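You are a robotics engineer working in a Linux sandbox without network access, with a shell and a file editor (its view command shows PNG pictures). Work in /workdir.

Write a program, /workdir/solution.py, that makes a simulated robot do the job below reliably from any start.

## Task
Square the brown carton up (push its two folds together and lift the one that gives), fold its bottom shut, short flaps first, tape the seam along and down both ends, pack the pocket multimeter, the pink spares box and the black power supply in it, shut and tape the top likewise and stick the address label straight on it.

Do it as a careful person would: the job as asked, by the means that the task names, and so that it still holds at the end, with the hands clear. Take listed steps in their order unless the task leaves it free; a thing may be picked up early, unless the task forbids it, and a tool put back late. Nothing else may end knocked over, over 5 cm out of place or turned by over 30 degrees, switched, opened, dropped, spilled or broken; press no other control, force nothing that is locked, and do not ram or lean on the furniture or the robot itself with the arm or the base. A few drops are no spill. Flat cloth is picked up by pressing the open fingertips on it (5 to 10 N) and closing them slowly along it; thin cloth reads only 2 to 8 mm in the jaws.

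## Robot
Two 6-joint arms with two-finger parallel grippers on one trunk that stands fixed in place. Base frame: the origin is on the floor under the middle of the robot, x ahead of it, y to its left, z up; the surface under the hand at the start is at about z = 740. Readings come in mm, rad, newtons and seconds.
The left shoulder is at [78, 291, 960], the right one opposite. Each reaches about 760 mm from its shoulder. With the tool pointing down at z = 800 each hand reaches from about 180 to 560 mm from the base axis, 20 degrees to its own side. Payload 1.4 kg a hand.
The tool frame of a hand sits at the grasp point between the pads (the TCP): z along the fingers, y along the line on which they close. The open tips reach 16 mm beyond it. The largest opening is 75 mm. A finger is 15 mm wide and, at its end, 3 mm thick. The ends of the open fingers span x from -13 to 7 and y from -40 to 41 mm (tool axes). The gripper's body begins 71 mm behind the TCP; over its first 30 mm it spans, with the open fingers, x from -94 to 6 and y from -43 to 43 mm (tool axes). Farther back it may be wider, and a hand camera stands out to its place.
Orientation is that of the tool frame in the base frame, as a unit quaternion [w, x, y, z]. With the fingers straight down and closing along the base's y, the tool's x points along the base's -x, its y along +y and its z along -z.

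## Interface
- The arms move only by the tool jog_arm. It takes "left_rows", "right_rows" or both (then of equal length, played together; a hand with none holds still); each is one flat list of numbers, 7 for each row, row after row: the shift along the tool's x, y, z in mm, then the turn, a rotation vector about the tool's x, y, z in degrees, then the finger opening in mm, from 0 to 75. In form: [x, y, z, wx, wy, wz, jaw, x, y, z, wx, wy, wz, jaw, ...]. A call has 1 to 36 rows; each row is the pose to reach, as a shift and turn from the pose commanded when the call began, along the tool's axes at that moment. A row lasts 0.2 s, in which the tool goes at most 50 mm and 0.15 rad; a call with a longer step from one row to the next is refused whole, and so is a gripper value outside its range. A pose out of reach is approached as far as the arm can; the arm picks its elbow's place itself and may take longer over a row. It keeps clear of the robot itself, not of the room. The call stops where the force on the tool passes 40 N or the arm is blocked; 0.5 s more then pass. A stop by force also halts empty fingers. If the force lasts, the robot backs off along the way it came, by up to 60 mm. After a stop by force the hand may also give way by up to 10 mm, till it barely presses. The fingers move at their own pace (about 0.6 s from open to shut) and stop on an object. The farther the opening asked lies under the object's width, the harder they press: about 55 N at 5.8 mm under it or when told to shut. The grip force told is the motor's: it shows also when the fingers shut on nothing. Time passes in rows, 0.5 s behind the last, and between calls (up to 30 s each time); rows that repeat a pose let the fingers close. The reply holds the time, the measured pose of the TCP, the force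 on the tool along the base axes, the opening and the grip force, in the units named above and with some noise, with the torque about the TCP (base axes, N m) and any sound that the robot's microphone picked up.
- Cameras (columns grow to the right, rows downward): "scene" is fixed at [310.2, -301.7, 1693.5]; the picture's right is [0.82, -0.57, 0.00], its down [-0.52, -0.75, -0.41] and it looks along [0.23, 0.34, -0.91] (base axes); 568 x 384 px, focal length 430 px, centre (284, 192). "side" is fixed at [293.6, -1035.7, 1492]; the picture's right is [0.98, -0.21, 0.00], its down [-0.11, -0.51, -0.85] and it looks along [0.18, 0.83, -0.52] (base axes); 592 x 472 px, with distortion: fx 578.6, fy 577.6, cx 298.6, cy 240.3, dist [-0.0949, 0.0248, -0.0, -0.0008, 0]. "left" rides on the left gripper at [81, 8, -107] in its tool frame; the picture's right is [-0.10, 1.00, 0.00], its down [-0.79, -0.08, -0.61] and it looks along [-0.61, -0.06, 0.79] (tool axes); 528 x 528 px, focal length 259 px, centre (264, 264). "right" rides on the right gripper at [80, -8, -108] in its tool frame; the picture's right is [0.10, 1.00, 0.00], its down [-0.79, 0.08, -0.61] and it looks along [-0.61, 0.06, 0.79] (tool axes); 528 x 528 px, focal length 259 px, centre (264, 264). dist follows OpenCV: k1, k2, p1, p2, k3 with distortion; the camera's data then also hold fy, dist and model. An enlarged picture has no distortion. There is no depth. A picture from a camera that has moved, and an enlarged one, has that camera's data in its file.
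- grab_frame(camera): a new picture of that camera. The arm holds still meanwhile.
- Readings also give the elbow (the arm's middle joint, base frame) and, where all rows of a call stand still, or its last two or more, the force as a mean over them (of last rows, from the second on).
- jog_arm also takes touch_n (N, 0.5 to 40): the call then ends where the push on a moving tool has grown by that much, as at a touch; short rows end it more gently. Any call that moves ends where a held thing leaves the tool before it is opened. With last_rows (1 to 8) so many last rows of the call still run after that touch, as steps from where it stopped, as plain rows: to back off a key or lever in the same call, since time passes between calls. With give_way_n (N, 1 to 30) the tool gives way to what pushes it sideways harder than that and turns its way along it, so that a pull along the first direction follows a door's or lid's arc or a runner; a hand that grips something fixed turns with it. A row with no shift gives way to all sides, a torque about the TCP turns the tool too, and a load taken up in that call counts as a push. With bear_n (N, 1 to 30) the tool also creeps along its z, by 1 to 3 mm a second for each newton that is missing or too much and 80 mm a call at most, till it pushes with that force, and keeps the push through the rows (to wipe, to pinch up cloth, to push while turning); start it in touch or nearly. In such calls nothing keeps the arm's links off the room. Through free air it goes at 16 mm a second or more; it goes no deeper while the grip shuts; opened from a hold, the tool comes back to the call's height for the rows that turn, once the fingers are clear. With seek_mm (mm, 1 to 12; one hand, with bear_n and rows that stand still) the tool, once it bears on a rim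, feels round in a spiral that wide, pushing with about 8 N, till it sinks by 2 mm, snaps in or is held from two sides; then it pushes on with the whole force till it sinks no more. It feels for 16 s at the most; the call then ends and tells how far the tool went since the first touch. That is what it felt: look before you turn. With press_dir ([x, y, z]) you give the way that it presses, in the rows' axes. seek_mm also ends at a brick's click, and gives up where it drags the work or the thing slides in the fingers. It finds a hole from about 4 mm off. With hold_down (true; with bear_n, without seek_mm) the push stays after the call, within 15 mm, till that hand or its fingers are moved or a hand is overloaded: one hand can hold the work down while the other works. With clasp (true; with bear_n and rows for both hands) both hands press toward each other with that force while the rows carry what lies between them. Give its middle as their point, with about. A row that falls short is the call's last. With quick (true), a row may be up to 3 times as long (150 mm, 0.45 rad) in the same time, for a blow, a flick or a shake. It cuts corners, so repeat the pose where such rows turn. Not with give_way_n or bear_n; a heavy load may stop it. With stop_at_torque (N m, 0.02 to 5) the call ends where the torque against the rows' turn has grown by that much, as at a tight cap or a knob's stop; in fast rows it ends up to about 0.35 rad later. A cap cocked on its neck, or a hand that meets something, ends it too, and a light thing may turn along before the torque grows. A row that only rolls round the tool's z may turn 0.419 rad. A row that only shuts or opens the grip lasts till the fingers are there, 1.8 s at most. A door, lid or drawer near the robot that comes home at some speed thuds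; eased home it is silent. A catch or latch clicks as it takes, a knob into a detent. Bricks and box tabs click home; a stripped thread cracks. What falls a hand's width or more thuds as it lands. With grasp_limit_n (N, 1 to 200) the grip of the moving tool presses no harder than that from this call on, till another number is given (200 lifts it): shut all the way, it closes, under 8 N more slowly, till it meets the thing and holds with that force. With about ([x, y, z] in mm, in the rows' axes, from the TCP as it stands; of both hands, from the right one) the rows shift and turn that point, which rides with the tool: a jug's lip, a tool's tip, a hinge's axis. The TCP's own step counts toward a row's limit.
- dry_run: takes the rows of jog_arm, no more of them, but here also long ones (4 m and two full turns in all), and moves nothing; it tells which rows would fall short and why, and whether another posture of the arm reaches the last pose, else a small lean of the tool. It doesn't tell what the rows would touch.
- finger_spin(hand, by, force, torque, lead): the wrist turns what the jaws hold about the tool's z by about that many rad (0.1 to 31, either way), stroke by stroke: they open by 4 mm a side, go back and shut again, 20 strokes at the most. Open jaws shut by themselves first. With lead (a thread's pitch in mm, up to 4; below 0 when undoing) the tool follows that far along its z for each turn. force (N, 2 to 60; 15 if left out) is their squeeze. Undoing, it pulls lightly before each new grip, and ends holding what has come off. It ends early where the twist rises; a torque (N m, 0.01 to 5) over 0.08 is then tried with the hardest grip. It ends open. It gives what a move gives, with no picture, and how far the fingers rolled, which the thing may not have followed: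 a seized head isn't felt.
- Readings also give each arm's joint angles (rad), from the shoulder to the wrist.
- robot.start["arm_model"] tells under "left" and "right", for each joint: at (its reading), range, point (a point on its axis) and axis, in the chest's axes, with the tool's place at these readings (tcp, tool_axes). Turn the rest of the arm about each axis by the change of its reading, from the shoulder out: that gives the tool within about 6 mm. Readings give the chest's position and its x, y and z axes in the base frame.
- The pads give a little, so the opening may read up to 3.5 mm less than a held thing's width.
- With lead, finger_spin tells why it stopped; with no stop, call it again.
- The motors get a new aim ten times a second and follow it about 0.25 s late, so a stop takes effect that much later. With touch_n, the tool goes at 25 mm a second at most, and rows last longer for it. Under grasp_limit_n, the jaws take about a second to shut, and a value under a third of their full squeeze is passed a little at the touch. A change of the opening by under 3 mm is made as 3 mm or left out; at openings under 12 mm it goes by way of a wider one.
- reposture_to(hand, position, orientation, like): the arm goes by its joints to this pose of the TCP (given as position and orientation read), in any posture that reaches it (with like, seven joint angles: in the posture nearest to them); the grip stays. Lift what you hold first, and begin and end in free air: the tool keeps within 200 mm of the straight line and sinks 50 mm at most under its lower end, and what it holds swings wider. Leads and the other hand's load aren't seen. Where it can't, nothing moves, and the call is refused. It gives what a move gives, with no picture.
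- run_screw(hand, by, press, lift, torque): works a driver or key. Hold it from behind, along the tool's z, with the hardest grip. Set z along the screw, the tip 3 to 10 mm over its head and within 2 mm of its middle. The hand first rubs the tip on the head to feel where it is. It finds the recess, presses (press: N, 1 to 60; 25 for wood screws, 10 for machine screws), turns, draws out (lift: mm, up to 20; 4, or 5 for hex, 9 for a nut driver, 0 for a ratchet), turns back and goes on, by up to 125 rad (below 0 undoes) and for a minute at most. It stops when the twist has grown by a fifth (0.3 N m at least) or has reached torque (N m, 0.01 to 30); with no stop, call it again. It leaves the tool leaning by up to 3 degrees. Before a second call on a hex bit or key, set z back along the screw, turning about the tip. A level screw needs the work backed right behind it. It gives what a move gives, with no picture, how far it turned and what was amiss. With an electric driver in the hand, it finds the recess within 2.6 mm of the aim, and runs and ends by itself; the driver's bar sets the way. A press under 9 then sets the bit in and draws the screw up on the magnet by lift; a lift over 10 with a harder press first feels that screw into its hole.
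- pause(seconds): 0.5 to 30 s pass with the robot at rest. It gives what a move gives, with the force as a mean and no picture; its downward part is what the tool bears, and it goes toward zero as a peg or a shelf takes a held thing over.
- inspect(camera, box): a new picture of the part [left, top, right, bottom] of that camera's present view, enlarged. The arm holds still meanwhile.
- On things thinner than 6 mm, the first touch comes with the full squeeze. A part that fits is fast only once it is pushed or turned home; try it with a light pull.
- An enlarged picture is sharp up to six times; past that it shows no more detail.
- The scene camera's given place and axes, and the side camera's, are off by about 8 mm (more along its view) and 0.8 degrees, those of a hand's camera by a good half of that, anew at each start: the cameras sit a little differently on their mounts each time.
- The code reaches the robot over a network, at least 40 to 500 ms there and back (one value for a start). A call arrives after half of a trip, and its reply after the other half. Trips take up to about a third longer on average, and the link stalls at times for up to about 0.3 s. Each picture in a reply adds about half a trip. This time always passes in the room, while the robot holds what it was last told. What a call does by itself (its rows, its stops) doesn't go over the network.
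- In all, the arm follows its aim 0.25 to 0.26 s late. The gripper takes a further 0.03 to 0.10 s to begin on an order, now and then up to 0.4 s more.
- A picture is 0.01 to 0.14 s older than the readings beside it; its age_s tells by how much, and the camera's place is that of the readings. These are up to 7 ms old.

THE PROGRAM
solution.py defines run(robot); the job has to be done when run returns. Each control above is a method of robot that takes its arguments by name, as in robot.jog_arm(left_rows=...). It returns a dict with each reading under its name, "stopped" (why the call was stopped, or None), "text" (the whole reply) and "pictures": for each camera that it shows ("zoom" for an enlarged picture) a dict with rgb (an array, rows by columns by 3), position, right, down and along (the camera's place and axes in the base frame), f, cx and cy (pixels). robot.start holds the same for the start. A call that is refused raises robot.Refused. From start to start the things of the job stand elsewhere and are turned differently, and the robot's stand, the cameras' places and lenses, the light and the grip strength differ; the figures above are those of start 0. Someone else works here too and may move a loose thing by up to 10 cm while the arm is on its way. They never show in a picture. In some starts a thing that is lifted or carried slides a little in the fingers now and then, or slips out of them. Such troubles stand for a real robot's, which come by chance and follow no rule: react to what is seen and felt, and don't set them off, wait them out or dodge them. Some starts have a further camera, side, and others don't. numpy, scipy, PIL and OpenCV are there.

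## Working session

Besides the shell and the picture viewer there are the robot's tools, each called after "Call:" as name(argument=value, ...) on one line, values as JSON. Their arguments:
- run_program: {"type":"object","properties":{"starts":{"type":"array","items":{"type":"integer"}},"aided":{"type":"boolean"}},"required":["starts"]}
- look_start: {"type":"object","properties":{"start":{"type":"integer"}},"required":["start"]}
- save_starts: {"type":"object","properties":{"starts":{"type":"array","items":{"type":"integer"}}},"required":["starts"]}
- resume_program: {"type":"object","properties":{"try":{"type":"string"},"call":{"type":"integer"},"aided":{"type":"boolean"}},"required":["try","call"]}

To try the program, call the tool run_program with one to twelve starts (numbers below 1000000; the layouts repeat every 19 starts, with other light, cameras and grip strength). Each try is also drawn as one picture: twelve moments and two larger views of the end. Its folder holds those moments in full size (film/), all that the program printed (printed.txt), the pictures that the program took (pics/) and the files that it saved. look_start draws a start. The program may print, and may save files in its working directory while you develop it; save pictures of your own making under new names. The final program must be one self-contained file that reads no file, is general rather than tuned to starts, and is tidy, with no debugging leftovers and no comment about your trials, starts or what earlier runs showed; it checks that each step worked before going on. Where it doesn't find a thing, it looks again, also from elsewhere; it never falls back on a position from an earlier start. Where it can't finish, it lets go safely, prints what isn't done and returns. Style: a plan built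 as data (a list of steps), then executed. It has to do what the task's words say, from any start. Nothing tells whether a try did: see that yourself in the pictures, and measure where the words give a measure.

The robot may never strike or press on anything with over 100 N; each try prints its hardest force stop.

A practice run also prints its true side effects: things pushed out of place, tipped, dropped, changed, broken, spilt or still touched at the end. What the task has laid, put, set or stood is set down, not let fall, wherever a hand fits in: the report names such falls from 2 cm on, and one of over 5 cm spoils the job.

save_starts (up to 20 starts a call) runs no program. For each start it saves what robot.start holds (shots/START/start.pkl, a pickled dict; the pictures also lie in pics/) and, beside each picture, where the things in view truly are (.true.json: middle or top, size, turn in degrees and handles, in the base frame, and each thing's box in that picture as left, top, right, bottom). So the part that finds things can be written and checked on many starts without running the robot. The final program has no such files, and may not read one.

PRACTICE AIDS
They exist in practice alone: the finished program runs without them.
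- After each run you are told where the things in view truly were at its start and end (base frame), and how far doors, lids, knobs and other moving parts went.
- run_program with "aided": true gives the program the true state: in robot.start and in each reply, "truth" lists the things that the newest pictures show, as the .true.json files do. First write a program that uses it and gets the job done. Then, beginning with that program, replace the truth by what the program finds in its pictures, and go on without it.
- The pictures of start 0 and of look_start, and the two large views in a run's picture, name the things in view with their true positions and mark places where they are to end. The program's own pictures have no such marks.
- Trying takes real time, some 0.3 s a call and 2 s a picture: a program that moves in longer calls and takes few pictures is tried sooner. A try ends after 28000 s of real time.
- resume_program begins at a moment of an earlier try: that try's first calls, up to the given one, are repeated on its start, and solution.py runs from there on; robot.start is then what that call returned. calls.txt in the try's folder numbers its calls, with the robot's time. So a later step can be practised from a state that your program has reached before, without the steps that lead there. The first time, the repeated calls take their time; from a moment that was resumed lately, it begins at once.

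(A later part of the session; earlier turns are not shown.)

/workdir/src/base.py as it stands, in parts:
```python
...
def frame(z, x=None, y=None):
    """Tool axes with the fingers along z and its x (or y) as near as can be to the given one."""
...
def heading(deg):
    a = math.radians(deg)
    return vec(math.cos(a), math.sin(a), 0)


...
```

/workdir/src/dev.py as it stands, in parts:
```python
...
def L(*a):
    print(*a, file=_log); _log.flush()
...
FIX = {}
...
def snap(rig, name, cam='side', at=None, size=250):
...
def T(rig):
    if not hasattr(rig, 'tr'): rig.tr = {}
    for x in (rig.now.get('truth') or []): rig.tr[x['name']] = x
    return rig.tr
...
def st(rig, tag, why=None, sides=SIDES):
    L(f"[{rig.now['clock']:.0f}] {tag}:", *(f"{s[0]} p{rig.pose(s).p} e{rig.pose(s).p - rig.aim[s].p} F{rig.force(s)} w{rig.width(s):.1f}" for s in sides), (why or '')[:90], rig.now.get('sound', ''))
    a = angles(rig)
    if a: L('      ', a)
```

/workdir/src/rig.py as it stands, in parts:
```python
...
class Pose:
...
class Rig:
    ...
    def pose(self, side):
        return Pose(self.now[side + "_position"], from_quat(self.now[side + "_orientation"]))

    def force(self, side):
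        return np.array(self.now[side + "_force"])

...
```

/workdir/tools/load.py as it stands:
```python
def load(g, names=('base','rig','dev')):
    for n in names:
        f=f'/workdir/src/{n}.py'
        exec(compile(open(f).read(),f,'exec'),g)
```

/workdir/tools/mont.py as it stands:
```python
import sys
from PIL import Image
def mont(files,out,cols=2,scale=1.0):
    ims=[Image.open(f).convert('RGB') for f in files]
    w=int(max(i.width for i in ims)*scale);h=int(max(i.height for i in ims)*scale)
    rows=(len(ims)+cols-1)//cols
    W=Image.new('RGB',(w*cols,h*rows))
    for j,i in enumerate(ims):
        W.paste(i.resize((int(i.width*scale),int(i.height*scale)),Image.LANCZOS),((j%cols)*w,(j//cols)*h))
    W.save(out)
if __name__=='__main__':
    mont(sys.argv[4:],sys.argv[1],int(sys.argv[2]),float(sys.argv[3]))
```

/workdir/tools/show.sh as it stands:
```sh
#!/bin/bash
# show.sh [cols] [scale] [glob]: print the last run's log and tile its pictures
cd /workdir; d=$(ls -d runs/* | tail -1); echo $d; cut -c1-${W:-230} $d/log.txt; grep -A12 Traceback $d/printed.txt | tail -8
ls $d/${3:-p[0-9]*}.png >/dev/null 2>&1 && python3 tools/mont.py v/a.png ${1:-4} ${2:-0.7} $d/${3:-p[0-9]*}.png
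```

```bash
/workdir/tools/show.sh 3 1 | grep -v kBf
```

```text
runs/006_start6
(array([0.6, 1. , 1.6, 0.2, 1. , 0.7]), np.float64(0.947532185234795)) (array([-0.7,  1. ,  1.5,  1. ,  1.2, -0.7]), np.float64(0.4906278801037225))
[4] above: l p[378.1 -65.1 768.8] e[-0.5  0.8  1.5] F[-0.6  0.3  0.8] w0.0 r p[ 341.  -484.7  769.1] e[-0.9  0.9  0.2] F[-2.5  0.5  1.2] w0.0  
       ktf=0 kw=178 fBf=0 ftf=0 lBf=0 ltf=0 lw=2 rBf=-0 rtf=-0 rw=2 C[367.0, -200.0, 742.0] yaw-95.0 tilt0
[5] z8: l p[378.1 -65.  761.2] e[-0.5  0.9  0.9] F[-1.3  1.1  1.2] w0.0 r p[ 340.9 -485.1  762.1] e[-1.   0.5  0.2] F[-0.9  0.8  0.6] w0.0  
       ktf=0 kw=178 fBf=0 ftf=0 lBf=0 ltf=0 lw=2 rBf=-0 rtf=-0 rw=2 C[367.0, -200.0, 742.0] yaw-95.0 tilt0
[7] z4: l p[378.6 -65.3 758.5] e[-0.   0.6  2.2] F[-1.6  2.3  1.1] w0.0 r p[ 340.3 -486.2  759.7] e[-1.6 -0.6  1.8] F[-1.5  1.5  3.3] w0.0  
       ktf=0 kw=178 fBf=0 ftf=0 lBf=0 ltf=0 lw=2 rBf=-0 rtf=-0 rw=2 C[367.0, -200.0, 742.0] yaw-95.0 tilt0
[8] z0: l p[377.6 -65.9 757.6] e[-1.  -0.   5.3] F[-2.   4.   6.4] w0.0 r p[ 340.9 -485.3  758.9] e[-1.   0.3  5. ] F[ 0.5 -0.9  8.5] w0.0  
       ktf=0 kw=178 fBf=0 ftf=0 lBf=0 ltf=0 lw=2 rBf=-0 rtf=-0 rw=2 C[367.0, -200.0, 742.0] yaw-95.0 tilt0
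[10] z-4: l p[377.5 -66.1 756.9] e[-1.1 -0.2  8.6] F[-1.5  7.2 11.4] w0.0 r p[ 340.8 -485.1  758.3] e[-1.1  0.5  8.4] F[ 0.6 -2.8 13.8] w0.0  
       ktf=0 kw=178 fBf=0 ftf=0 lBf=0 ltf=0 lw=2 rBf=-0 rtf=-0 rw=2 C[367.0, -200.0, 742.0] yaw-95.0 tilt0
[12] z-8: l p[376.9 -66.  755.8] e[-1.7 -0.1 11.5] F[-2.3 10.9 14.8] w0.0 r p[ 341.1 -485.   757.4] e[-0.8  0.6 11.5] F[ 1.2 -4.9 18.6] w0.0  
       ktf=0 kw=178 fBf=0 ftf=0 lBf=0 ltf=0 lw=2 rBf=-0 rtf=-0 rw=2 C[367.0, -200.0, 742.0] yaw-95.0 tilt0
```

View /workdir/v/a.png

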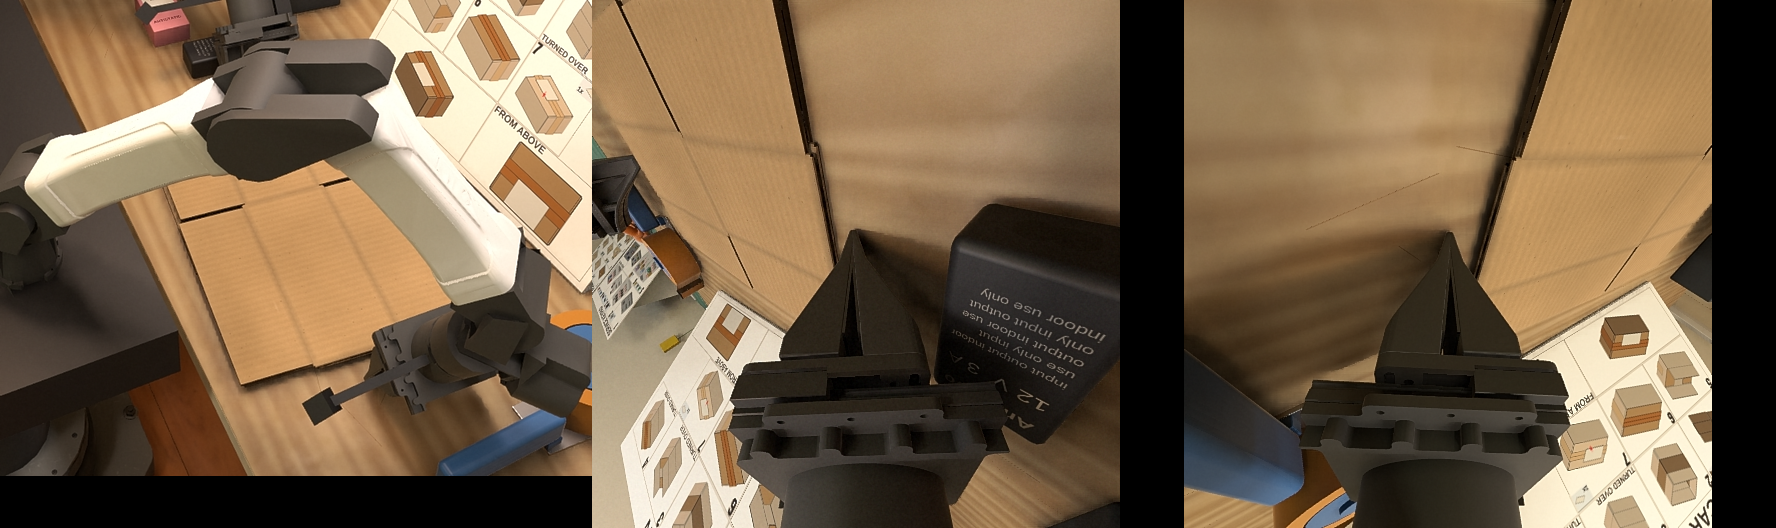

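```bash
cd /workdir; cat >> src/dev.py <<'E'
class Counted:
    def __init__(self, robot, n=0):
        self._r, self.n = robot, n
        self.start, self.Refused = robot.start, robot.Refused
    def __getattr__(self, name):
        f = getattr(self._r, name)
        def call(**k):
            self.n += 1
            return f(**k)
        return call
def mark(rig, name, **state):
    pickle.dump(dict(n=rig.robot.n, aim={s: (a.p, a.R) for s, a in rig.aim.items()}, jaw=rig.jaw, now={k: v for k, v in rig.now.items() if k != 'pictures'},
                     tr=getattr(rig, 'tr', {}), fix=FIX, state=state), open(f'mark_{name}.pkl', 'wb'))
    L(f'MARK {name} call {rig.robot.n}')
def begin(robot, run=None, name=None):
    if run is None:
        rig = Rig(Counted(robot)); T(rig)
        for c in ('side', 'scene'):
            if c in robot.start['pictures']: FIX[c] = robot.start['pictures'][c]
        return rig, {}
    import glob
    m = pickle.load(open(glob.glob(f'/workdir/runs/{run}*/mark_{name}.pkl')[0], 'rb'))
    rig = Rig.__new__(Rig); rig.robot = Counted(robot, m['n']); rig.now = m['now']
    rig.aim = {s: Pose(*a) for s, a in m['aim'].items()}; rig.jaw = m['jaw']; rig.tr = m['tr']; FIX.update(m['fix'])
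    return rig, m['state']
def tip(P, R): return Pose(P - R[:, 2] * 16, R)
def cs(a): return math.cos(math.radians(a)), math.sin(math.radians(a))
E
cat > solution.py <<'E'
import sys; sys.path.insert(0,'/workdir/tools')
from load import load; load(globals())
def run(robot):
    rig,S=begin(robot); tr=T(rig)
    ci=tr['brown carton inside']; u=heading(ci['yaw']); t=heading(ci['yaw']+90)
    c=vec(*ci['top'])+t*42; c[2]=TABLE
    def lean(a): return frame(-UP*cs(a)[0]+u*cs(a)[1],x=-t)
    RL=lean(40); RR=lean(-30)
    pl=c-u*125; pr=c+u*278
    w=rig.go({'left':tip(pl+UP*150,RL),'right':tip(pr+UP*150,RR),'left_jaw':0,'right_jaw':0},{'left':tip(pl+UP*15,RL),'right':tip(pr+UP*15,RR)},{'rows':3}); st(rig,'above',w)
    w=rig.go({'left':tip(pl+UP*5,RL),'right':tip(pr+UP*5,RR)},{'rows':2})
    for d in (10,14,18,22):
        w=rig.go({'left':tip(pl+UP*5+u*d,RL),'right':tip(pr+UP*5-u*d,RR)},{'rows':2},speed=30); st(rig,f'd{d}',w)
    snap(rig,'push','right'); snap(rig,'push','left')
    mark(rig,'push',c=c,u=u,t=t)
    for a in (5,10,20,35,50,70,90):
        w=rig.go({'right':tip(c+u*(110+146*cs(a)[0])+UP*(5+140*cs(a)[1]),RR)},{'rows':2},speed=60); st(rig,f'a{a}',w)
        if a in (20,50,90): snap(rig,f'a{a}','scene',c+u*75,330); snap(rig,f'a{a}','right')
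    mark(rig,'sq',c=c,u=u,t=t)
E
```

```text
(no output)
```

Call:
run_program(starts=[6], aided=true)

```text
start 6: the program ran to its end; ended at 27 s after 21 calls; force stops 0; side effects: ship carton is still touched; picture: runs/007_start6/film.png
truly, at the start (base frame, mm): brown carton middle [367.0, -200.0, 742.0], turned -95.0 degrees; pocket multimeter middle [326.0, 247.0, 754.0], turned 87.0 degrees; brown carton inside top [325.0, -197.0, 818.0], turned -95.0 degrees; pink spares box middle [354.0, 121.0, 754.0], turned -3.0 degrees; black power supply middle [389.0, 15.0, 755.0], turned -95.0 degrees; address label middle [519.0, 126.0, 815.0], turned -96.0 degrees; brown carton left bottom flap middle [288.0, -158.0, 748.0], turned to 0.0 degrees (shut 90.0, open 0.0); brown carton front bottom flap middle [281.0, -192.0, 742.0], turned to 0.0 degrees (shut 90.0, open 0.0); brown carton left wall middle [370.0, -166.0, 748.0], turned to 2.0 degrees (shut 90.0, open 0.0); label feeder middle [545.0, 123.0, 777.0], turned -96.0 degrees; brown carton left top flap middle [452.0, -173.0, 748.0], turned to 0.0 degrees (shut 90.0, open 0.0); brown carton front top flap middle [453.0, -209.0, 742.0], turned to 0.0 degrees (shut 90.0, open 0.0); brown carton back bottom flap middle [267.0, -342.0, 751.0], turned to 0.0 degrees (shut 90.0, open 0.0); brown carton back wall middle [353.0, -350.0, 751.0], turned to 178.0 degrees (shut 90.0, open 0.0); brown carton right bottom flap middle [267.0, -377.0, 744.0], turned to -0.0 degrees (shut 90.0, open 0.0); brown carton right wall middle [349.0, -385.0, 744.0], turned to 2.0 degrees (shut 90.0, open 0.0)
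truly, at the end (base frame, mm): brown carton middle [367.0, -201.0, 742.0], turned -95.0 degrees; pocket multimeter middle [326.0, 247.0, 754.0], turned 87.0 degrees; brown carton inside top [325.0, -197.0, 818.0], turned -95.0 degrees; pink spares box middle [354.0, 121.0, 754.0], turned -3.0 degrees; black power supply middle [389.0, 15.0, 755.0], turned -95.0 degrees; address label middle [519.0, 126.0, 815.0], turned -96.0 degrees; brown carton left wall middle [370.0, -166.0, 748.0], turned to 2.0 degrees (shut 90.0, open 0.0); brown carton left top flap middle [452.0, -174.0, 748.0], turned to 0.0 degrees (shut 90.0, open 0.0); brown carton left bottom flap middle [288.0, -159.0, 748.0], turned to 0.0 degrees (shut 90.0, open 0.0); brown carton back wall middle [353.0, -350.0, 751.0], turned to 178.0 degrees (shut 90.0, open 0.0); brown carton front top flap middle [453.0, -209.0, 742.0], turned to -0.0 degrees (shut 90.0, open 0.0); brown carton front bottom flap middle [281.0, -193.0, 742.0], turned to -0.0 degrees (shut 90.0, open 0.0); brown carton right wall middle [350.0, -386.0, 744.0], turned to 2.0 degrees (shut 90.0, open 0.0); brown carton back top flap middle [439.0, -358.0, 751.0], turned to 0.0 degrees (shut 90.0, open 0.0); brown carton back bottom flap middle [267.0, -342.0, 751.0], turned to 0.0 degrees (shut 90.0, open 0.0); brown carton right top flap middle [432.0, -393.0, 744.0], turned to -0.0 degrees (shut 90.0, open 0.0)
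truly, parts that move: brown carton left bottom flap turns from 90 (shut) to 0 (open) degrees: 0 at the start, 0 to 0 on the way, 0 at the end; brown carton front bottom flap turns from 90 (shut) to 0 (open) degrees: 0 at the start, 0 to 0 on the way, -0 at the end; brown carton left wall turns from 90 (shut) to 0 (open) degrees: 2 at the start, 2 to 2 on the way, 2 at the end; brown carton left top flap turns from 90 (shut) to 0 (open) degrees: 0 at the start, 0 to 0 on the way, 0 at the end; brown carton front top flap turns from 90 (shut) to 0 (open) degrees: 0 at the start, 0 to 0 on the way, -0 at the end; brown carton back bottom flap turns from 90 (shut) to 0 (open) degrees: 0 at the start, 0 to 0 on the way, 0 at the end; brown carton back wall turns from 90 (shut) to 0 (open) degrees: 178 at the start, 178 to 178 on the way, 178 at the end; brown carton right bottom flap turns from 90 (shut) to 0 (open) degrees: -0 at the start, -0 to -0 on the way, -0 at the end
```

```bash
/workdir/tools/show.sh 4 0.7
```

```text
runs/007_start6
[4] above: l p[378.1 -65.1 768.8] e[-0.5  0.8  1.5] F[-0.6  0.3  0.8] w0.0 r p[ 341.  -484.7  769.1] e[-0.9  0.9  0.2] F[-2.5  0.5  1.2] w0.0  
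       ktf=0 kw=178 fBf=0 ftf=0 lBf=0 ltf=0 lw=2 rBf=-0 rtf=-0 rw=2 C[367.0, -200.0, 742.0] yaw-95.0 tilt0
[7] d10: l p[376.3 -75.2 759.2] e[-1.5  0.7  1.9] F[-0.7  1.7  0.1] w0.0 r p[ 341.  -483.7  759.5] e[-1.8 -8.1  0.6] F[ 1.  -7.   6.2] w0.0  
       ktf=0 kw=178 fBf=0 ftf=0 lBf=0 ltf=0 lw=2 rBf=-0 rtf=-0 rw=2 C[367.0, -200.0, 742.0] yaw-95.0 tilt0
[8] d14: l p[375.7 -78.6 758.8] e[-1.7  1.2  1.5] F[-3.   2.1  1.6] w0.0 r p[ 341.4 -482.7  759.1] e[ -1.7 -11.1   0.2] F[ 1.6 -8.7  8.3] w0.0  
       ktf=0 kw=178 fBf=0 ftf=0 lBf=0 ltf=0 lw=2 rBf=-0 rtf=-0 rw=2 C[367.0, -200.0, 742.0] yaw-95.0 tilt0
[9] d18: l p[376.1 -81.9 758.9] e[-1.   1.9  1.6] F[-2.4  4.1  4.5] w0.0 r p[ 341.3 -481.9  759. ] e[ -2.2 -14.3   0.1] F[ 0.4 -9.8  9.9] w0.0  
       ktf=0 kw=178 fBf=0 ftf=0 lBf=0 ltf=0 lw=2 rBf=-0 rtf=-0 rw=2 C[367.0, -200.0, 742.0] yaw-95.0 tilt0
[11] d22: l p[375.9 -84.1 758.7] e[-0.8  3.7  1.4] F[-2.7  5.9  4.4] w0.0 r p[ 341.4 -480.8  758.6] e[ -2.4 -17.1  -0.3] F[-3.3 -7.4 11.5] w0.0  
       ktf=0 kw=178 fBf=0 ftf=0 lBf=0 ltf=0 lw=2 rBf=-0 rtf=-0 rw=2 C[367.0, -201.0, 742.0] yaw-95.0 tilt0
MARK push call 8
[13] a5: l p[375.8 -84.2 758.8] e[-0.9  3.6  1.5] F[-2.3  5.9  5.1] w0.0 r p[ 342.6 -464.8  768.4] e[-1.3 -1.7 -2.7] F[ 0.3 -0.4 -0.6] w0.0  
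       kBf=0 ktf=0 kw=178 ftf=0 lBf=0 ltf=0 lw=2 rBf=-0 rtf=-0 rw=2 C[367.0, -201.0, 742.0] yaw-95.0 tilt0
[15] a10: l p[375.8 -84.3 758.8] e[-0.9  3.5  1.5] F[-1.   6.   4.8] w0.0 r p[ 342.2 -462.1  781.3] e[-1.8 -0.7 -1.9] F[ 0.4 -0.6 -1.3] w0.0  
       kBf=0 ktf=0 kw=178 ftf=0 lBf=0 ltf=0 lw=2 rBf=-0 rtf=-0 rw=2 C[367.0, -201.0, 742.0] yaw-95.0 tilt0
[16] a20: l p[375.9 -84.3 758.8] e[-0.8  3.5  1.5] F[-1.4  5.9  5.8] w0.0 r p[ 344.1 -455.7  806. ] e[-0.5 -0.8 -0.7] F[ 0.4 -0.9 -1.3] w0.0  
       kBf=0 ktf=0 kw=178 ftf=0 lBf=0 ltf=0 lw=2 rBf=-0 rtf=-0 rw=2 C[367.0, -201.0, 742.0] yaw-95.0 tilt0
[19] a35: l p[375.9 -84.3 758.8] e[-0.8  3.5  1.5] F[-0.7  5.5  4.6] w0.0 r p[ 346.9 -439.3  838.4] e[ 0.8 -1.9 -0.8] F[ 1.9 -2.2 -1.2] w0.0  
       ktf=0 kw=178 fBf=0 ftf=0 lBf=0 ltf=0 lw=2 rBf=-0 rtf=-0 rw=2 C[367.0, -201.0, 742.0] yaw-95.0 tilt0
[21] a50: l p[375.9 -84.3 758.8] e[-0.8  3.5  1.5] F[-0.7  6.   5.4] w0.0 r p[ 348.9 -412.8  864.7] e[ 0.5 -1.1 -1.4] F[ 1.5 -1.3 -0.6] w0.0  
       ktf=0 kw=178 fBf=0 ftf=0 lBf=0 ltf=0 lw=2 rBf=-0 rtf=-0 rw=2 C[367.0, -201.0, 742.0] yaw-95.0 tilt0
[24] a70: l p[375.9 -84.3 758.8] e[-0.8  3.5  1.5] F[-0.6  5.5  4.9] w0.0 r p[ 352.  -368.8  889.4] e[-0.2 -0.8 -1. ] F[ 2.2 -0.3 -0.1] w0.0  
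       kBf=0 ktf=0 kw=178 fBf=0 ftf=0 lBf=0 ltf=0 lw=2 rtf=-0 rw=2 C[367.0, -201.0, 742.0] yaw-95.0 tilt0
[26] a90: l p[375.8 -84.3 758.8] e[-0.9  3.5  1.5] F[-1.1  4.9  5.3] w0.0 r p[ 356.5 -318.5  897.2] e[-0.1 -0.3 -1.7] F[ 1.4 -0.8 -0.6] w0.0  
       kBf=0 ktf=0 kw=178 fBf=-0 ftf=-0 lBf=0 ltf=0 lw=2 rtf=-0 rw=2 C[367.0, -201.0, 742.0] yaw-95.0 tilt0
MARK sq call 21
```

View /workdir/v/a.png

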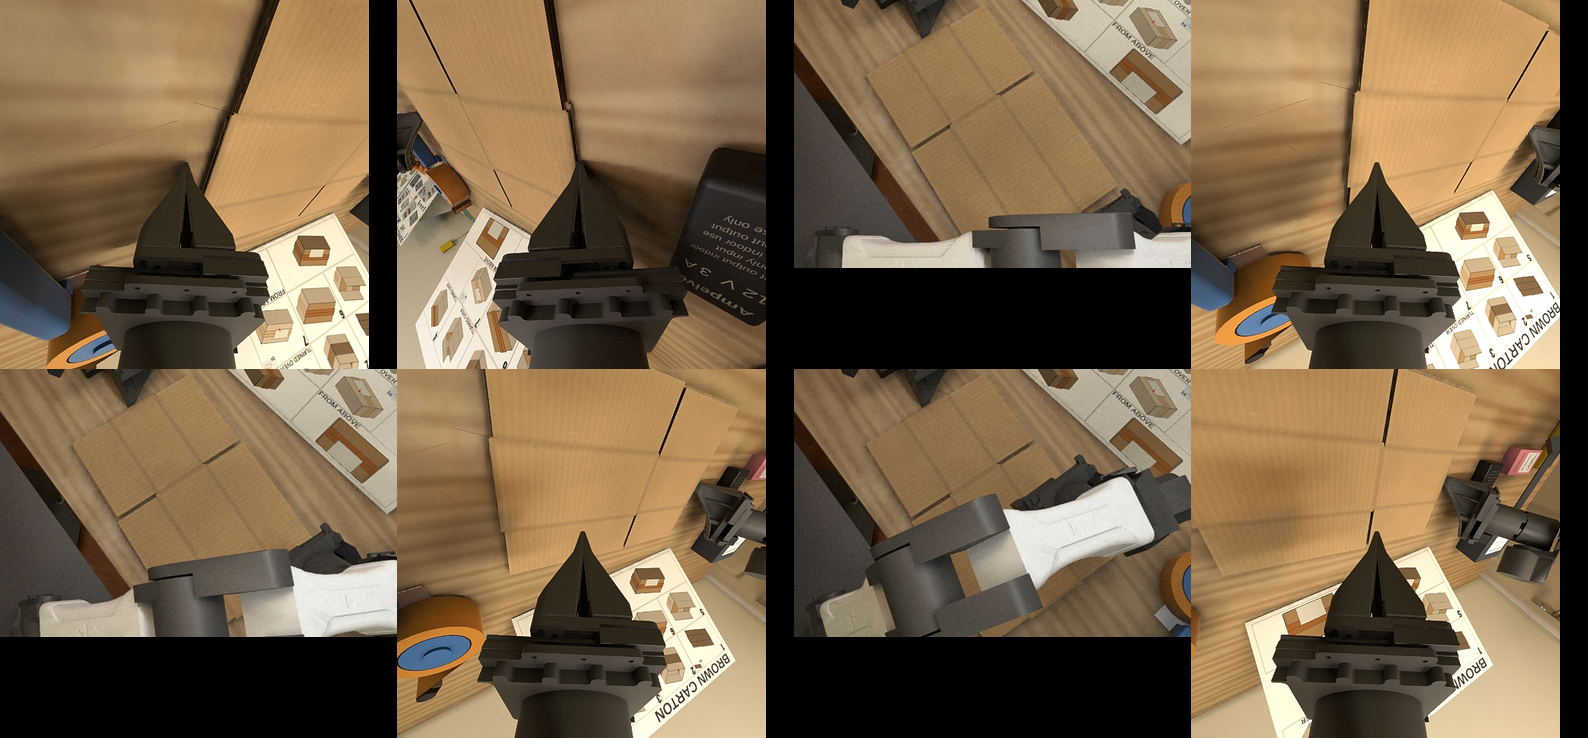

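```bash
cd /workdir; cat > solution.py <<'E'
import sys; sys.path.insert(0,'/workdir/tools')
from load import load; load(globals())
def run(robot):
    rig,S=begin(robot); tr=T(rig)
    ci=tr['brown carton inside']; u=heading(ci['yaw']); t=heading(ci['yaw']+90)
    c=vec(*ci['top'])+t*42; c[2]=TABLE
    def lean(a): return frame(-UP*cs(a)[0]+u*cs(a)[1],x=-t)
    RL=lean(40); RR=lean(-35)
    pl=c-u*125; pr=c+u*278
    w=rig.go({'left':tip(pl+UP*150,RL),'right':tip(pr+UP*150,RR),'left_jaw':0,'right_jaw':0},{'left':tip(pl+UP*15,RL),'right':tip(pr+UP*15,RR)},{'rows':3}); st(rig,'above',w)
    w=rig.go({'left':tip(pl+UP*7,RL),'right':tip(pr+UP*8,RR)},{'rows':2})
    for d in (14,18,22,26):
        w=rig.go({'left':tip(pl+UP*7+u*d,RL),'right':tip(pr+UP*8-u*d,RR)},{'rows':2},speed=30); st(rig,f'd{d}',w)
    snap(rig,'push','right'); snap(rig,'push','left')
    mark(rig,'push',c=c,u=u,t=t)
    for a in (3,6,10,20,35,50,70,90):
        w=rig.go({'right':tip(c+u*(110+142*cs(a)[0])+UP*(8+135*cs(a)[1]),RR)},{'rows':2},speed=60); st(rig,f'a{a}',w)
        if a in (20,50,90): snap(rig,f'a{a}','side',c+u*75,330); snap(rig,f'a{a}','right')
    mark(rig,'sq',c=c,u=u,t=t)
E
```

```text
(no output)
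```

Call:
run_program(starts=[6], aided=true)

```text
start 6: the program ran to its end; ended at 27 s after 22 calls; force stops 0; side effects: ship carton is still touched; ship carton right is still touched; ship carton left is still touched; picture: runs/008_start6/film.png
truly, at the start (base frame, mm): brown carton middle [367.0, -200.0, 742.0], turned -95.0 degrees; pocket multimeter middle [326.0, 247.0, 754.0], turned 87.0 degrees; brown carton inside top [325.0, -197.0, 818.0], turned -95.0 degrees; pink spares box middle [354.0, 121.0, 754.0], turned -3.0 degrees; black power supply middle [389.0, 15.0, 755.0], turned -95.0 degrees; address label middle [519.0, 126.0, 815.0], turned -96.0 degrees; brown carton left bottom flap middle [288.0, -158.0, 748.0], turned to 0.0 degrees (shut 90.0, open 0.0); brown carton front bottom flap middle [281.0, -192.0, 742.0], turned to 0.0 degrees (shut 90.0, open 0.0); brown carton left wall middle [370.0, -166.0, 748.0], turned to 2.0 degrees (shut 90.0, open 0.0); label feeder middle [545.0, 123.0, 777.0], turned -96.0 degrees; brown carton left top flap middle [452.0, -173.0, 748.0], turned to 0.0 degrees (shut 90.0, open 0.0); brown carton front top flap middle [453.0, -209.0, 742.0], turned to 0.0 degrees (shut 90.0, open 0.0); brown carton back bottom flap middle [267.0, -342.0, 751.0], turned to 0.0 degrees (shut 90.0, open 0.0); brown carton back wall middle [353.0, -350.0, 751.0], turned to 178.0 degrees (shut 90.0, open 0.0); brown carton right bottom flap middle [267.0, -377.0, 744.0], turned to -0.0 degrees (shut 90.0, open 0.0); brown carton right wall middle [349.0, -385.0, 744.0], turned to 2.0 degrees (shut 90.0, open 0.0)
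truly, at the end (base frame, mm): brown carton middle [383.0, -180.0, 778.0], turned -84.0 degrees; pocket multimeter middle [326.0, 247.0, 754.0], turned 87.0 degrees; brown carton inside top [339.0, -159.0, 850.0], turned -84.0 degrees; pink spares box middle [354.0, 121.0, 754.0], turned -3.0 degrees; black power supply middle [389.0, 15.0, 755.0], turned -95.0 degrees; address label middle [519.0, 126.0, 815.0], turned -96.0 degrees; brown carton left wall middle [380.0, -145.0, 772.0], turned to 2.1 degrees (shut 90.0, open 0.0); brown carton right wall middle [402.0, -353.0, 841.0], turned to 2.1 degrees (shut 90.0, open 0.0); brown carton left top flap middle [462.0, -136.0, 772.0], turned to 0.0 degrees (shut 90.0, open 0.0); brown carton right bottom flap middle [320.0, -362.0, 841.0], turned to -0.0 degrees (shut 90.0, open 0.0); brown carton back wall middle [398.0, -318.0, 835.0], turned to 177.9 degrees (shut 90.0, open 0.0); brown carton right top flap middle [484.0, -344.0, 840.0], turned to -0.0 degrees (shut 90.0, open 0.0); brown carton left bottom flap middle [298.0, -153.0, 773.0], turned to 0.0 degrees (shut 90.0, open 0.0); brown carton front top flap middle [469.0, -171.0, 777.0], turned to 0.0 degrees (shut 90.0, open 0.0); brown carton back bottom flap middle [312.0, -327.0, 836.0], turned to 0.0 degrees (shut 90.0, open 0.0); brown carton back top flap middle [484.0, -309.0, 835.0], turned to 0.0 degrees (shut 90.0, open 0.0)
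truly, parts that move: brown carton left bottom flap turns from 90 (shut) to 0 (open) degrees: 0 at the start, 0 to 0 on the way, 0 at the end; brown carton front bottom flap turns from 90 (shut) to 0 (open) degrees: 0 at the start, 0 to 0 on the way, 0 at the end; brown carton left wall turns from 90 (shut) to 0 (open) degrees: 2 at the start, 2 to 2.1 on the way, 2.1 at the end; brown carton left top flap turns from 90 (shut) to 0 (open) degrees: 0 at the start, 0 to 0 on the way, 0 at the end; brown carton front top flap turns from 90 (shut) to 0 (open) degrees: 0 at the start, 0 to 0 on the way, 0 at the end; brown carton back bottom flap turns from 90 (shut) to 0 (open) degrees: 0 at the start, 0 to 0 on the way, 0 at the end; brown carton back wall turns from 90 (shut) to 0 (open) degrees: 178 at the start, 177.9 to 178 on the way, 177.9 at the end; brown carton right bottom flap turns from 90 (shut) to 0 (open) degrees: -0 at the start, -0 to -0 on the way, -0 at the end
```

```bash
/workdir/tools/show.sh 4 0.7
```

```text
runs/008_start6
[2] above: l p[378.4 -63.4 902.3] e[0. 0. 0.] F[-3.9  2.4 -0.2] w0.0 r p[ 340.4 -479.6  903.6] e[0. 0. 0.] F[-4.   3.9 -1.3] w0.0 out of reach 
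       kBf=0 ktf=0 kw=178 fBf=0 lBf=0 ltf=0 lw=2 rBf=-0 rtf=-0 rw=2 C[367.0, -200.0, 742.0] yaw-95.0 tilt0
[6] d14: l p[377.4 -83.5 760.7] e[-0.  -3.7  1.4] F[-1.6  2.3  1.5] w0.0 r p[ 342.1 -474.   761. ] e[-0.9 -1.2 -0.1] F[ 1.6 -0.8 -1.3] w0.0  
       ktf=0 kw=178 fBf=0 ftf=0 lBf=0 ltf=0 lw=2 rBf=-0 rtf=-0 rw=2 C[367.0, -201.0, 742.0] yaw-95.0 tilt0
[8] d18: l p[376.5 -86.8 760.7] e[-0.6 -3.   1.4] F[-1.9  2.6  1.1] w0.0 r p[ 342.9 -469.7  760.4] e[-0.5 -0.9 -0.7] F[ 2.  -2.1 -1.3] w0.0  
       kBf=0 ktf=0 kw=178 ftf=0 lBf=0 ltf=0 lw=2 rBf=-0 rtf=-0 rw=2 C[366.0, -204.0, 742.0] yaw-95.0 tilt0
[9] d22: l p[375.7 -88.2 760.3] e[-1.  -0.4  1. ] F[-1.6  4.1  3.9] w0.0 r p[ 344.6 -468.5  760.2] e[ 0.9 -3.7 -0.9] F[ 1.2 -4.3 -0.2] w0.0  
       kBf=0 ktf=0 kw=178 ftf=0 lBf=0 ltf=0 lw=2 rBf=-0 rtf=-0 rw=2 C[367.0, -205.0, 742.0] yaw-95.0 tilt0
[10] d26: l p[375.9 -89.1 760.2] e[-0.5  2.7  0.9] F[-2.5  9.5  7.2] w0.0 r p[ 344.6 -467.5  759.8] e[ 0.5 -6.7 -1.3] F[ 0.1 -6.9  2.3] w0.0  
       kBf=0 ktf=0 kw=178 ftf=0 lBf=0 ltf=0 lw=2 rBf=-0 rtf=-0 rw=2 C[367.0, -205.0, 742.0] yaw-95.0 tilt0
MARK push call 8
[12] a3: l p[375.7 -89.6 760.4] e[-0.7  2.2  1.1] F[0.8 6.2 6.5] w0.0 r p[ 346.4 -468.3  762.8] e[ 2.3 -7.6 -5.4] F[ 0.7 -3.8 -1.2] w0.0  
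       kBf=0 ktf=0 kw=178 ftf=0 lBf=0 ltf=0 lw=2 rBf=-0 rtf=-0 rw=2 C[367.0, -205.0, 743.0] yaw-95.0 tilt0
[14] a6: l p[375.6 -89.7 760.3] e[-0.8  2.1  1. ] F[1.9 5.7 5.4] w0.0 r p[ 346.5 -468.4  769.7] e[ 2.4 -8.3 -5.5] F[ 1.4 -5.  -1.6] w0.0  
       kBf=0 ktf=0 kw=178 ftf=0 lBf=0 ltf=0 lw=2 rBf=-0 rtf=-0 rw=2 C[367.0, -206.0, 745.0] yaw-95.0 tilt1
[15] a10: l p[375.6 -89.8 760.3] e[-0.8  2.   1. ] F[1.3 5.6 6.3] w0.0 r p[ 346.5 -467.7  780.1] e[ 2.2 -9.  -4.4] F[-1.  -3.7 -0.8] w0.0  
       kBf=0 ktf=0 kw=178 ftf=0 lBf=0 ltf=0 lw=2 rBf=-0 rtf=-0 rw=2 C[367.0, -206.0, 748.0] yaw-95.0 tilt3
[17] a20: l p[375.6 -89.7 760.3] e[-0.8  2.1  1. ] F[1.3 5.7 6.1] w0.0 r p[ 349.1 -465.6  800.6] e[  4.3 -13.3  -6.7] F[ 0.4 -5.3 -1.1] w0.0  
       kBf=0 ktf=0 kw=178 ftf=0 lBf=0 ltf=0 lw=2 rBf=-0 rtf=-0 rw=2 C[368.0, -205.0, 754.0] yaw-95.0 tilt6
[19] a35: l p[375.6 -89.4 760.2] e[-0.8  2.4  0.9] F[0.4 7.1 7. ] w0.0 r p[ 351.9 -459.2  827.8] e[  5.6 -23.9 -10.7] F[-0.6 -9.8  1.2] w0.0  
       ktf=0 kw=178 fBf=0 ftf=0 lBf=0 ltf=0 lw=2 rBf=-0 rtf=-0 rw=2 C[369.0, -204.0, 762.0] yaw-94.0 tilt11
[21] a50: l p[375.3 -88.4 760.2] e[-1.1  3.4  0.9] F[1.3 7.9 7.7] w0.0 r p[ 356.  -451.2  848. ] e[  7.5 -40.9 -16.5] F[  0.  -17.3   3.6] w0.0  
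       ktf=0 kw=178 fBf=0 ftf=0 lBf=0 ltf=0 lw=2 rBf=-0 rtf=-0 rw=2 C[370.0, -202.0, 768.0] yaw-94.0 tilt14
[24] a70: l p[374.3 -81.3 758.7] e[-2.1 10.5 -0.6] F[ 2.6 14.7 11.7] w0.0 r p[ 375.6 -433.7  864.5] e[ 23.4 -65.9 -23.5] F[  0.6 -22.8   5.3] w0.0  
       kBf=0 ktf=0 kw=178 ftf=0 lBf=0 ltf=0 lw=2 rBf=-0 rtf=-0 rw=2 C[376.0, -192.0, 774.0] yaw-90.0 tilt17
[26] a90: l p[370.3 -72.3 758.4] e[-6.1 19.5 -0.9] F[ 3.2 22.9 19.3] w0.0 r p[ 404.2 -412.4  872.5] e[ 47.7 -93.  -23.6] F[ -0.1 -31.4  10.7] w0.0  
       kBf=0 ktf=0 kw=178 ftf=0 lBf=0 ltf=0 lw=2 rBf=-0 rtf=-0 rw=2 C[383.0, -180.0, 778.0] yaw-84.0 tilt19
MARK sq call 22
```

View /workdir/v/a.png

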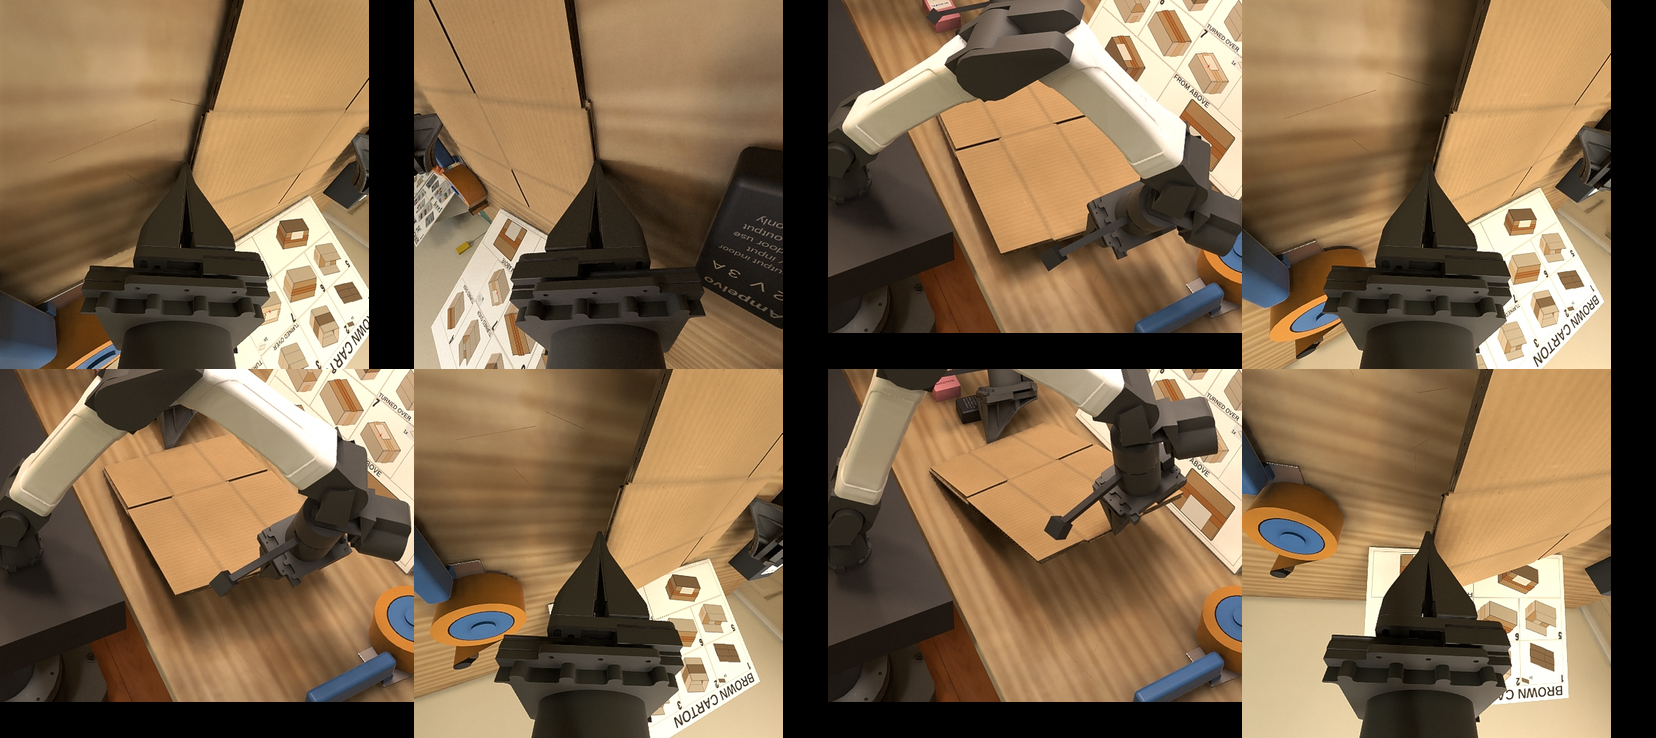

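```bash
cd /workdir; cat >> src/dev.py <<'E'
def brief(rig, tag, why=None):
    t = {x['name']: x for x in (rig.now.get('truth') or [])}
    c = t.get('brown carton', {}); k = t.get('brown carton back wall', {}); l = t.get('brown carton left wall', {})
    L(f"{tag}:", *(f"{s[0]} e{rig.pose(s).p - rig.aim[s].p} F{rig.force(s)}" for s in SIDES), 'lw', l.get('now'), 'C', c.get('centre'), c.get('yaw'), c.get('tilt'), 'fold', k.get('pivot'), (why or '')[:60])
E
cat > solution.py <<'E'
import sys; sys.path.insert(0,'/workdir/tools')
from load import load; load(globals())
def run(robot):
    rig,S=begin(robot); tr=T(rig)
    ci=tr['brown carton inside']; u=heading(ci['yaw']); t=heading(ci['yaw']+90)
    c=vec(*ci['top'])+t*42; c[2]=TABLE
    def lean(a): return frame(-UP*cs(a)[0]+u*cs(a)[1],x=-t)
    RL=lean(30); RR=lean(-30)
    pl=c-u*125; pr=c+u*278
    w=rig.go({'left':tip(pl+UP*90,RL),'right':tip(pr+UP*90,RR),'left_jaw':0,'right_jaw':0},{'left':tip(pl+UP*15,RL),'right':tip(pr+UP*15,RR)},{'rows':3}); brief(rig,'above',w)
    for zr in (10,11.5,13,14.5):
        c=vec(*T(rig)['brown carton']['centre']); c[2]=TABLE; pl=c-u*125; pr=c+u*278
        w=rig.go({'left':tip(pl+UP*5,RL),'right':tip(pr+UP*zr,RR)},{'rows':2},speed=50)
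        w=rig.go({'left':tip(pl+UP*5+u*13,RL),'right':tip(pr+UP*zr-u*24,RR)},{'rows':2},speed=30); brief(rig,f'zr{zr}',w)
        snap(rig,'push','right',pr-u*18+UP*8,40)
        if zr==10: snap(rig,'push','left',pl+u*15,40)
        for d in (35,50,65):
            w=rig.go({'right':tip(pr+UP*(zr+d/3)-u*d,RR)},{'rows':2},speed=40); brief(rig,f'   d{d}',w)
        if T(rig)['brown carton left wall']['now']>4: break
        rig.go({'right':tip(pr+UP*zr-u*24,RR)},{'left':tip(pl+UP*15,RL),'right':tip(pr+UP*15,RR)},speed=60)
    snap(rig,'end','side',c+u*75,330)
    mark(rig,'sq',c=c,u=u,t=t)
E
```

```text
(no output)
```

Call:
run_program(starts=[6], aided=true)

```text
start 6: the program ran to its end; ended at 14 s after 11 calls; force stops 0; side effects: ship carton is still touched; ship carton right is still touched; ship carton back is still touched; picture: runs/009_start6/film.png
truly, at the start (base frame, mm): brown carton middle [367.0, -200.0, 742.0], turned -95.0 degrees; pocket multimeter middle [326.0, 247.0, 754.0], turned 87.0 degrees; brown carton inside top [325.0, -197.0, 818.0], turned -95.0 degrees; pink spares box middle [354.0, 121.0, 754.0], turned -3.0 degrees; black power supply middle [389.0, 15.0, 755.0], turned -95.0 degrees; address label middle [519.0, 126.0, 815.0], turned -96.0 degrees; brown carton left bottom flap middle [288.0, -158.0, 748.0], turned to 0.0 degrees (shut 90.0, open 0.0); brown carton front bottom flap middle [281.0, -192.0, 742.0], turned to 0.0 degrees (shut 90.0, open 0.0); brown carton left wall middle [370.0, -166.0, 748.0], turned to 2.0 degrees (shut 90.0, open 0.0); label feeder middle [545.0, 123.0, 777.0], turned -96.0 degrees; brown carton left top flap middle [452.0, -173.0, 748.0], turned to 0.0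 degrees (shut 90.0, open 0.0); brown carton front top flap middle [453.0, -209.0, 742.0], turned to 0.0 degrees (shut 90.0, open 0.0); brown carton back bottom flap middle [267.0, -342.0, 751.0], turned to 0.0 degrees (shut 90.0, open 0.0); brown carton back wall middle [353.0, -350.0, 751.0], turned to 178.0 degrees (shut 90.0, open 0.0); brown carton right bottom flap middle [267.0, -377.0, 744.0], turned to -0.0 degrees (shut 90.0, open 0.0); brown carton right wall middle [349.0, -385.0, 744.0], turned to 2.0 degrees (shut 90.0, open 0.0)
truly, at the end (base frame, mm): brown carton middle [372.0, -191.0, 742.0], turned -93.0 degrees; pocket multimeter middle [326.0, 247.0, 754.0], turned 87.0 degrees; brown carton inside top [329.0, -189.0, 818.0], turned -93.0 degrees; pink spares box middle [354.0, 121.0, 754.0], turned -3.0 degrees; black power supply middle [389.0, 15.0, 755.0], turned -95.0 degrees; address label middle [519.0, 126.0, 815.0], turned -96.0 degrees; brown carton left wall middle [373.0, -155.0, 752.0], turned to 4.6 degrees (shut 90.0, open 0.0); brown carton right wall middle [362.0, -376.0, 748.0], turned to 4.6 degrees (shut 90.0, open 0.0); brown carton left top flap middle [456.0, -160.0, 752.0], turned to 0.0 degrees (shut 90.0, open 0.0); brown carton right bottom flap middle [280.0, -371.0, 748.0], turned to -0.0 degrees (shut 90.0, open 0.0); brown carton back wall middle [364.0, -340.0, 758.0], turned to 175.4 degrees (shut 90.0, open 0.0); brown carton right top flap middle [445.0, -380.0, 748.0], turned to -0.0 degrees (shut 90.0, open 0.0); brown carton left bottom flap middle [291.0, -151.0, 752.0], turned to 0.0 degrees (shut 90.0, open 0.0); brown carton front top flap middle [458.0, -195.0, 742.0], turned to 0.0 degrees (shut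 90.0, open 0.0); brown carton back bottom flap middle [278.0, -336.0, 758.0], turned to 0.0 degrees (shut 90.0, open 0.0); brown carton back top flap middle [450.0, -344.0, 758.0], turned to 0.0 degrees (shut 90.0, open 0.0)
truly, parts that move: brown carton left bottom flap turns from 90 (shut) to 0 (open) degrees: 0 at the start, 0 to 0 on the way, 0 at the end; brown carton front bottom flap turns from 90 (shut) to 0 (open) degrees: 0 at the start, 0 to 0 on the way, 0 at the end; brown carton left wall turns from 90 (shut) to 0 (open) degrees: 2 at the start, 2 to 4.6 on the way, 4.6 at the end; brown carton left top flap turns from 90 (shut) to 0 (open) degrees: 0 at the start, 0 to 0 on the way, 0 at the end; brown carton front top flap turns from 90 (shut) to 0 (open) degrees: 0 at the start, 0 to 0 on the way, 0 at the end; brown carton back bottom flap turns from 90 (shut) to 0 (open) degrees: 0 at the start, 0 to 0 on the way, 0 at the end; brown carton back wall turns from 90 (shut) to 0 (open) degrees: 178 at the start, 175.4 to 178 on the way, 175.4 at the end; brown carton right bottom flap turns from 90 (shut) to 0 (open) degrees: -0 at the start, -0 to -0 on the way, -0 at the end
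```

```bash
/workdir/tools/show.sh 3 0.8
```

```text
runs/009_start6
above: l e[0.6 1.1 2.2] F[-0.3  0.   0.6] r e[-0.4  0.7  0.8] F[-1.1 -0.7  1.3] lw 2.0 C [367.0, -200.0, 742.0] -95.0 0 fold [342.0, -459.0, 749.0] 
zr10: l e[0.1 0.5 1. ] F[-3.1  2.6  1.1] r e[-0.3 -1.2 -1.6] F[ 1.1 -2.  -1.8] lw 2.0 C [367.0, -198.0, 742.0] -95.0 0 fold [343.0, -457.0, 749.0] 
   d35: l e[0.1 0.6 1.1] F[-2.2  2.9  1.5] r e[ 2.5 -7.5 -4.3] F[ 1.  -6.  -1.2] lw 2.0 C [368.0, -195.0, 743.0] -95.0 1 fold [347.0, -454.0, 754.0] 
   d50: l e[0.  1.2 1.2] F[-1.2  3.2  2.5] r e[  6.2 -19.6  -9.3] F[ 0.6 -8.5 -2.2] lw 2.0 C [370.0, -194.0, 743.0] -94.0 1 fold [353.0, -453.0, 754.0] 
   d65: l e[-0.3  4.   1. ] F[0.6 4.8 3.9] r e[ 10.1 -29.6 -12.7] F[  0.1 -11.9  -0.2] lw 4.6 C [372.0, -191.0, 742.0] -93.0 0 fold [358.0, -450.0, 756.0] 
MARK sq call 11
```

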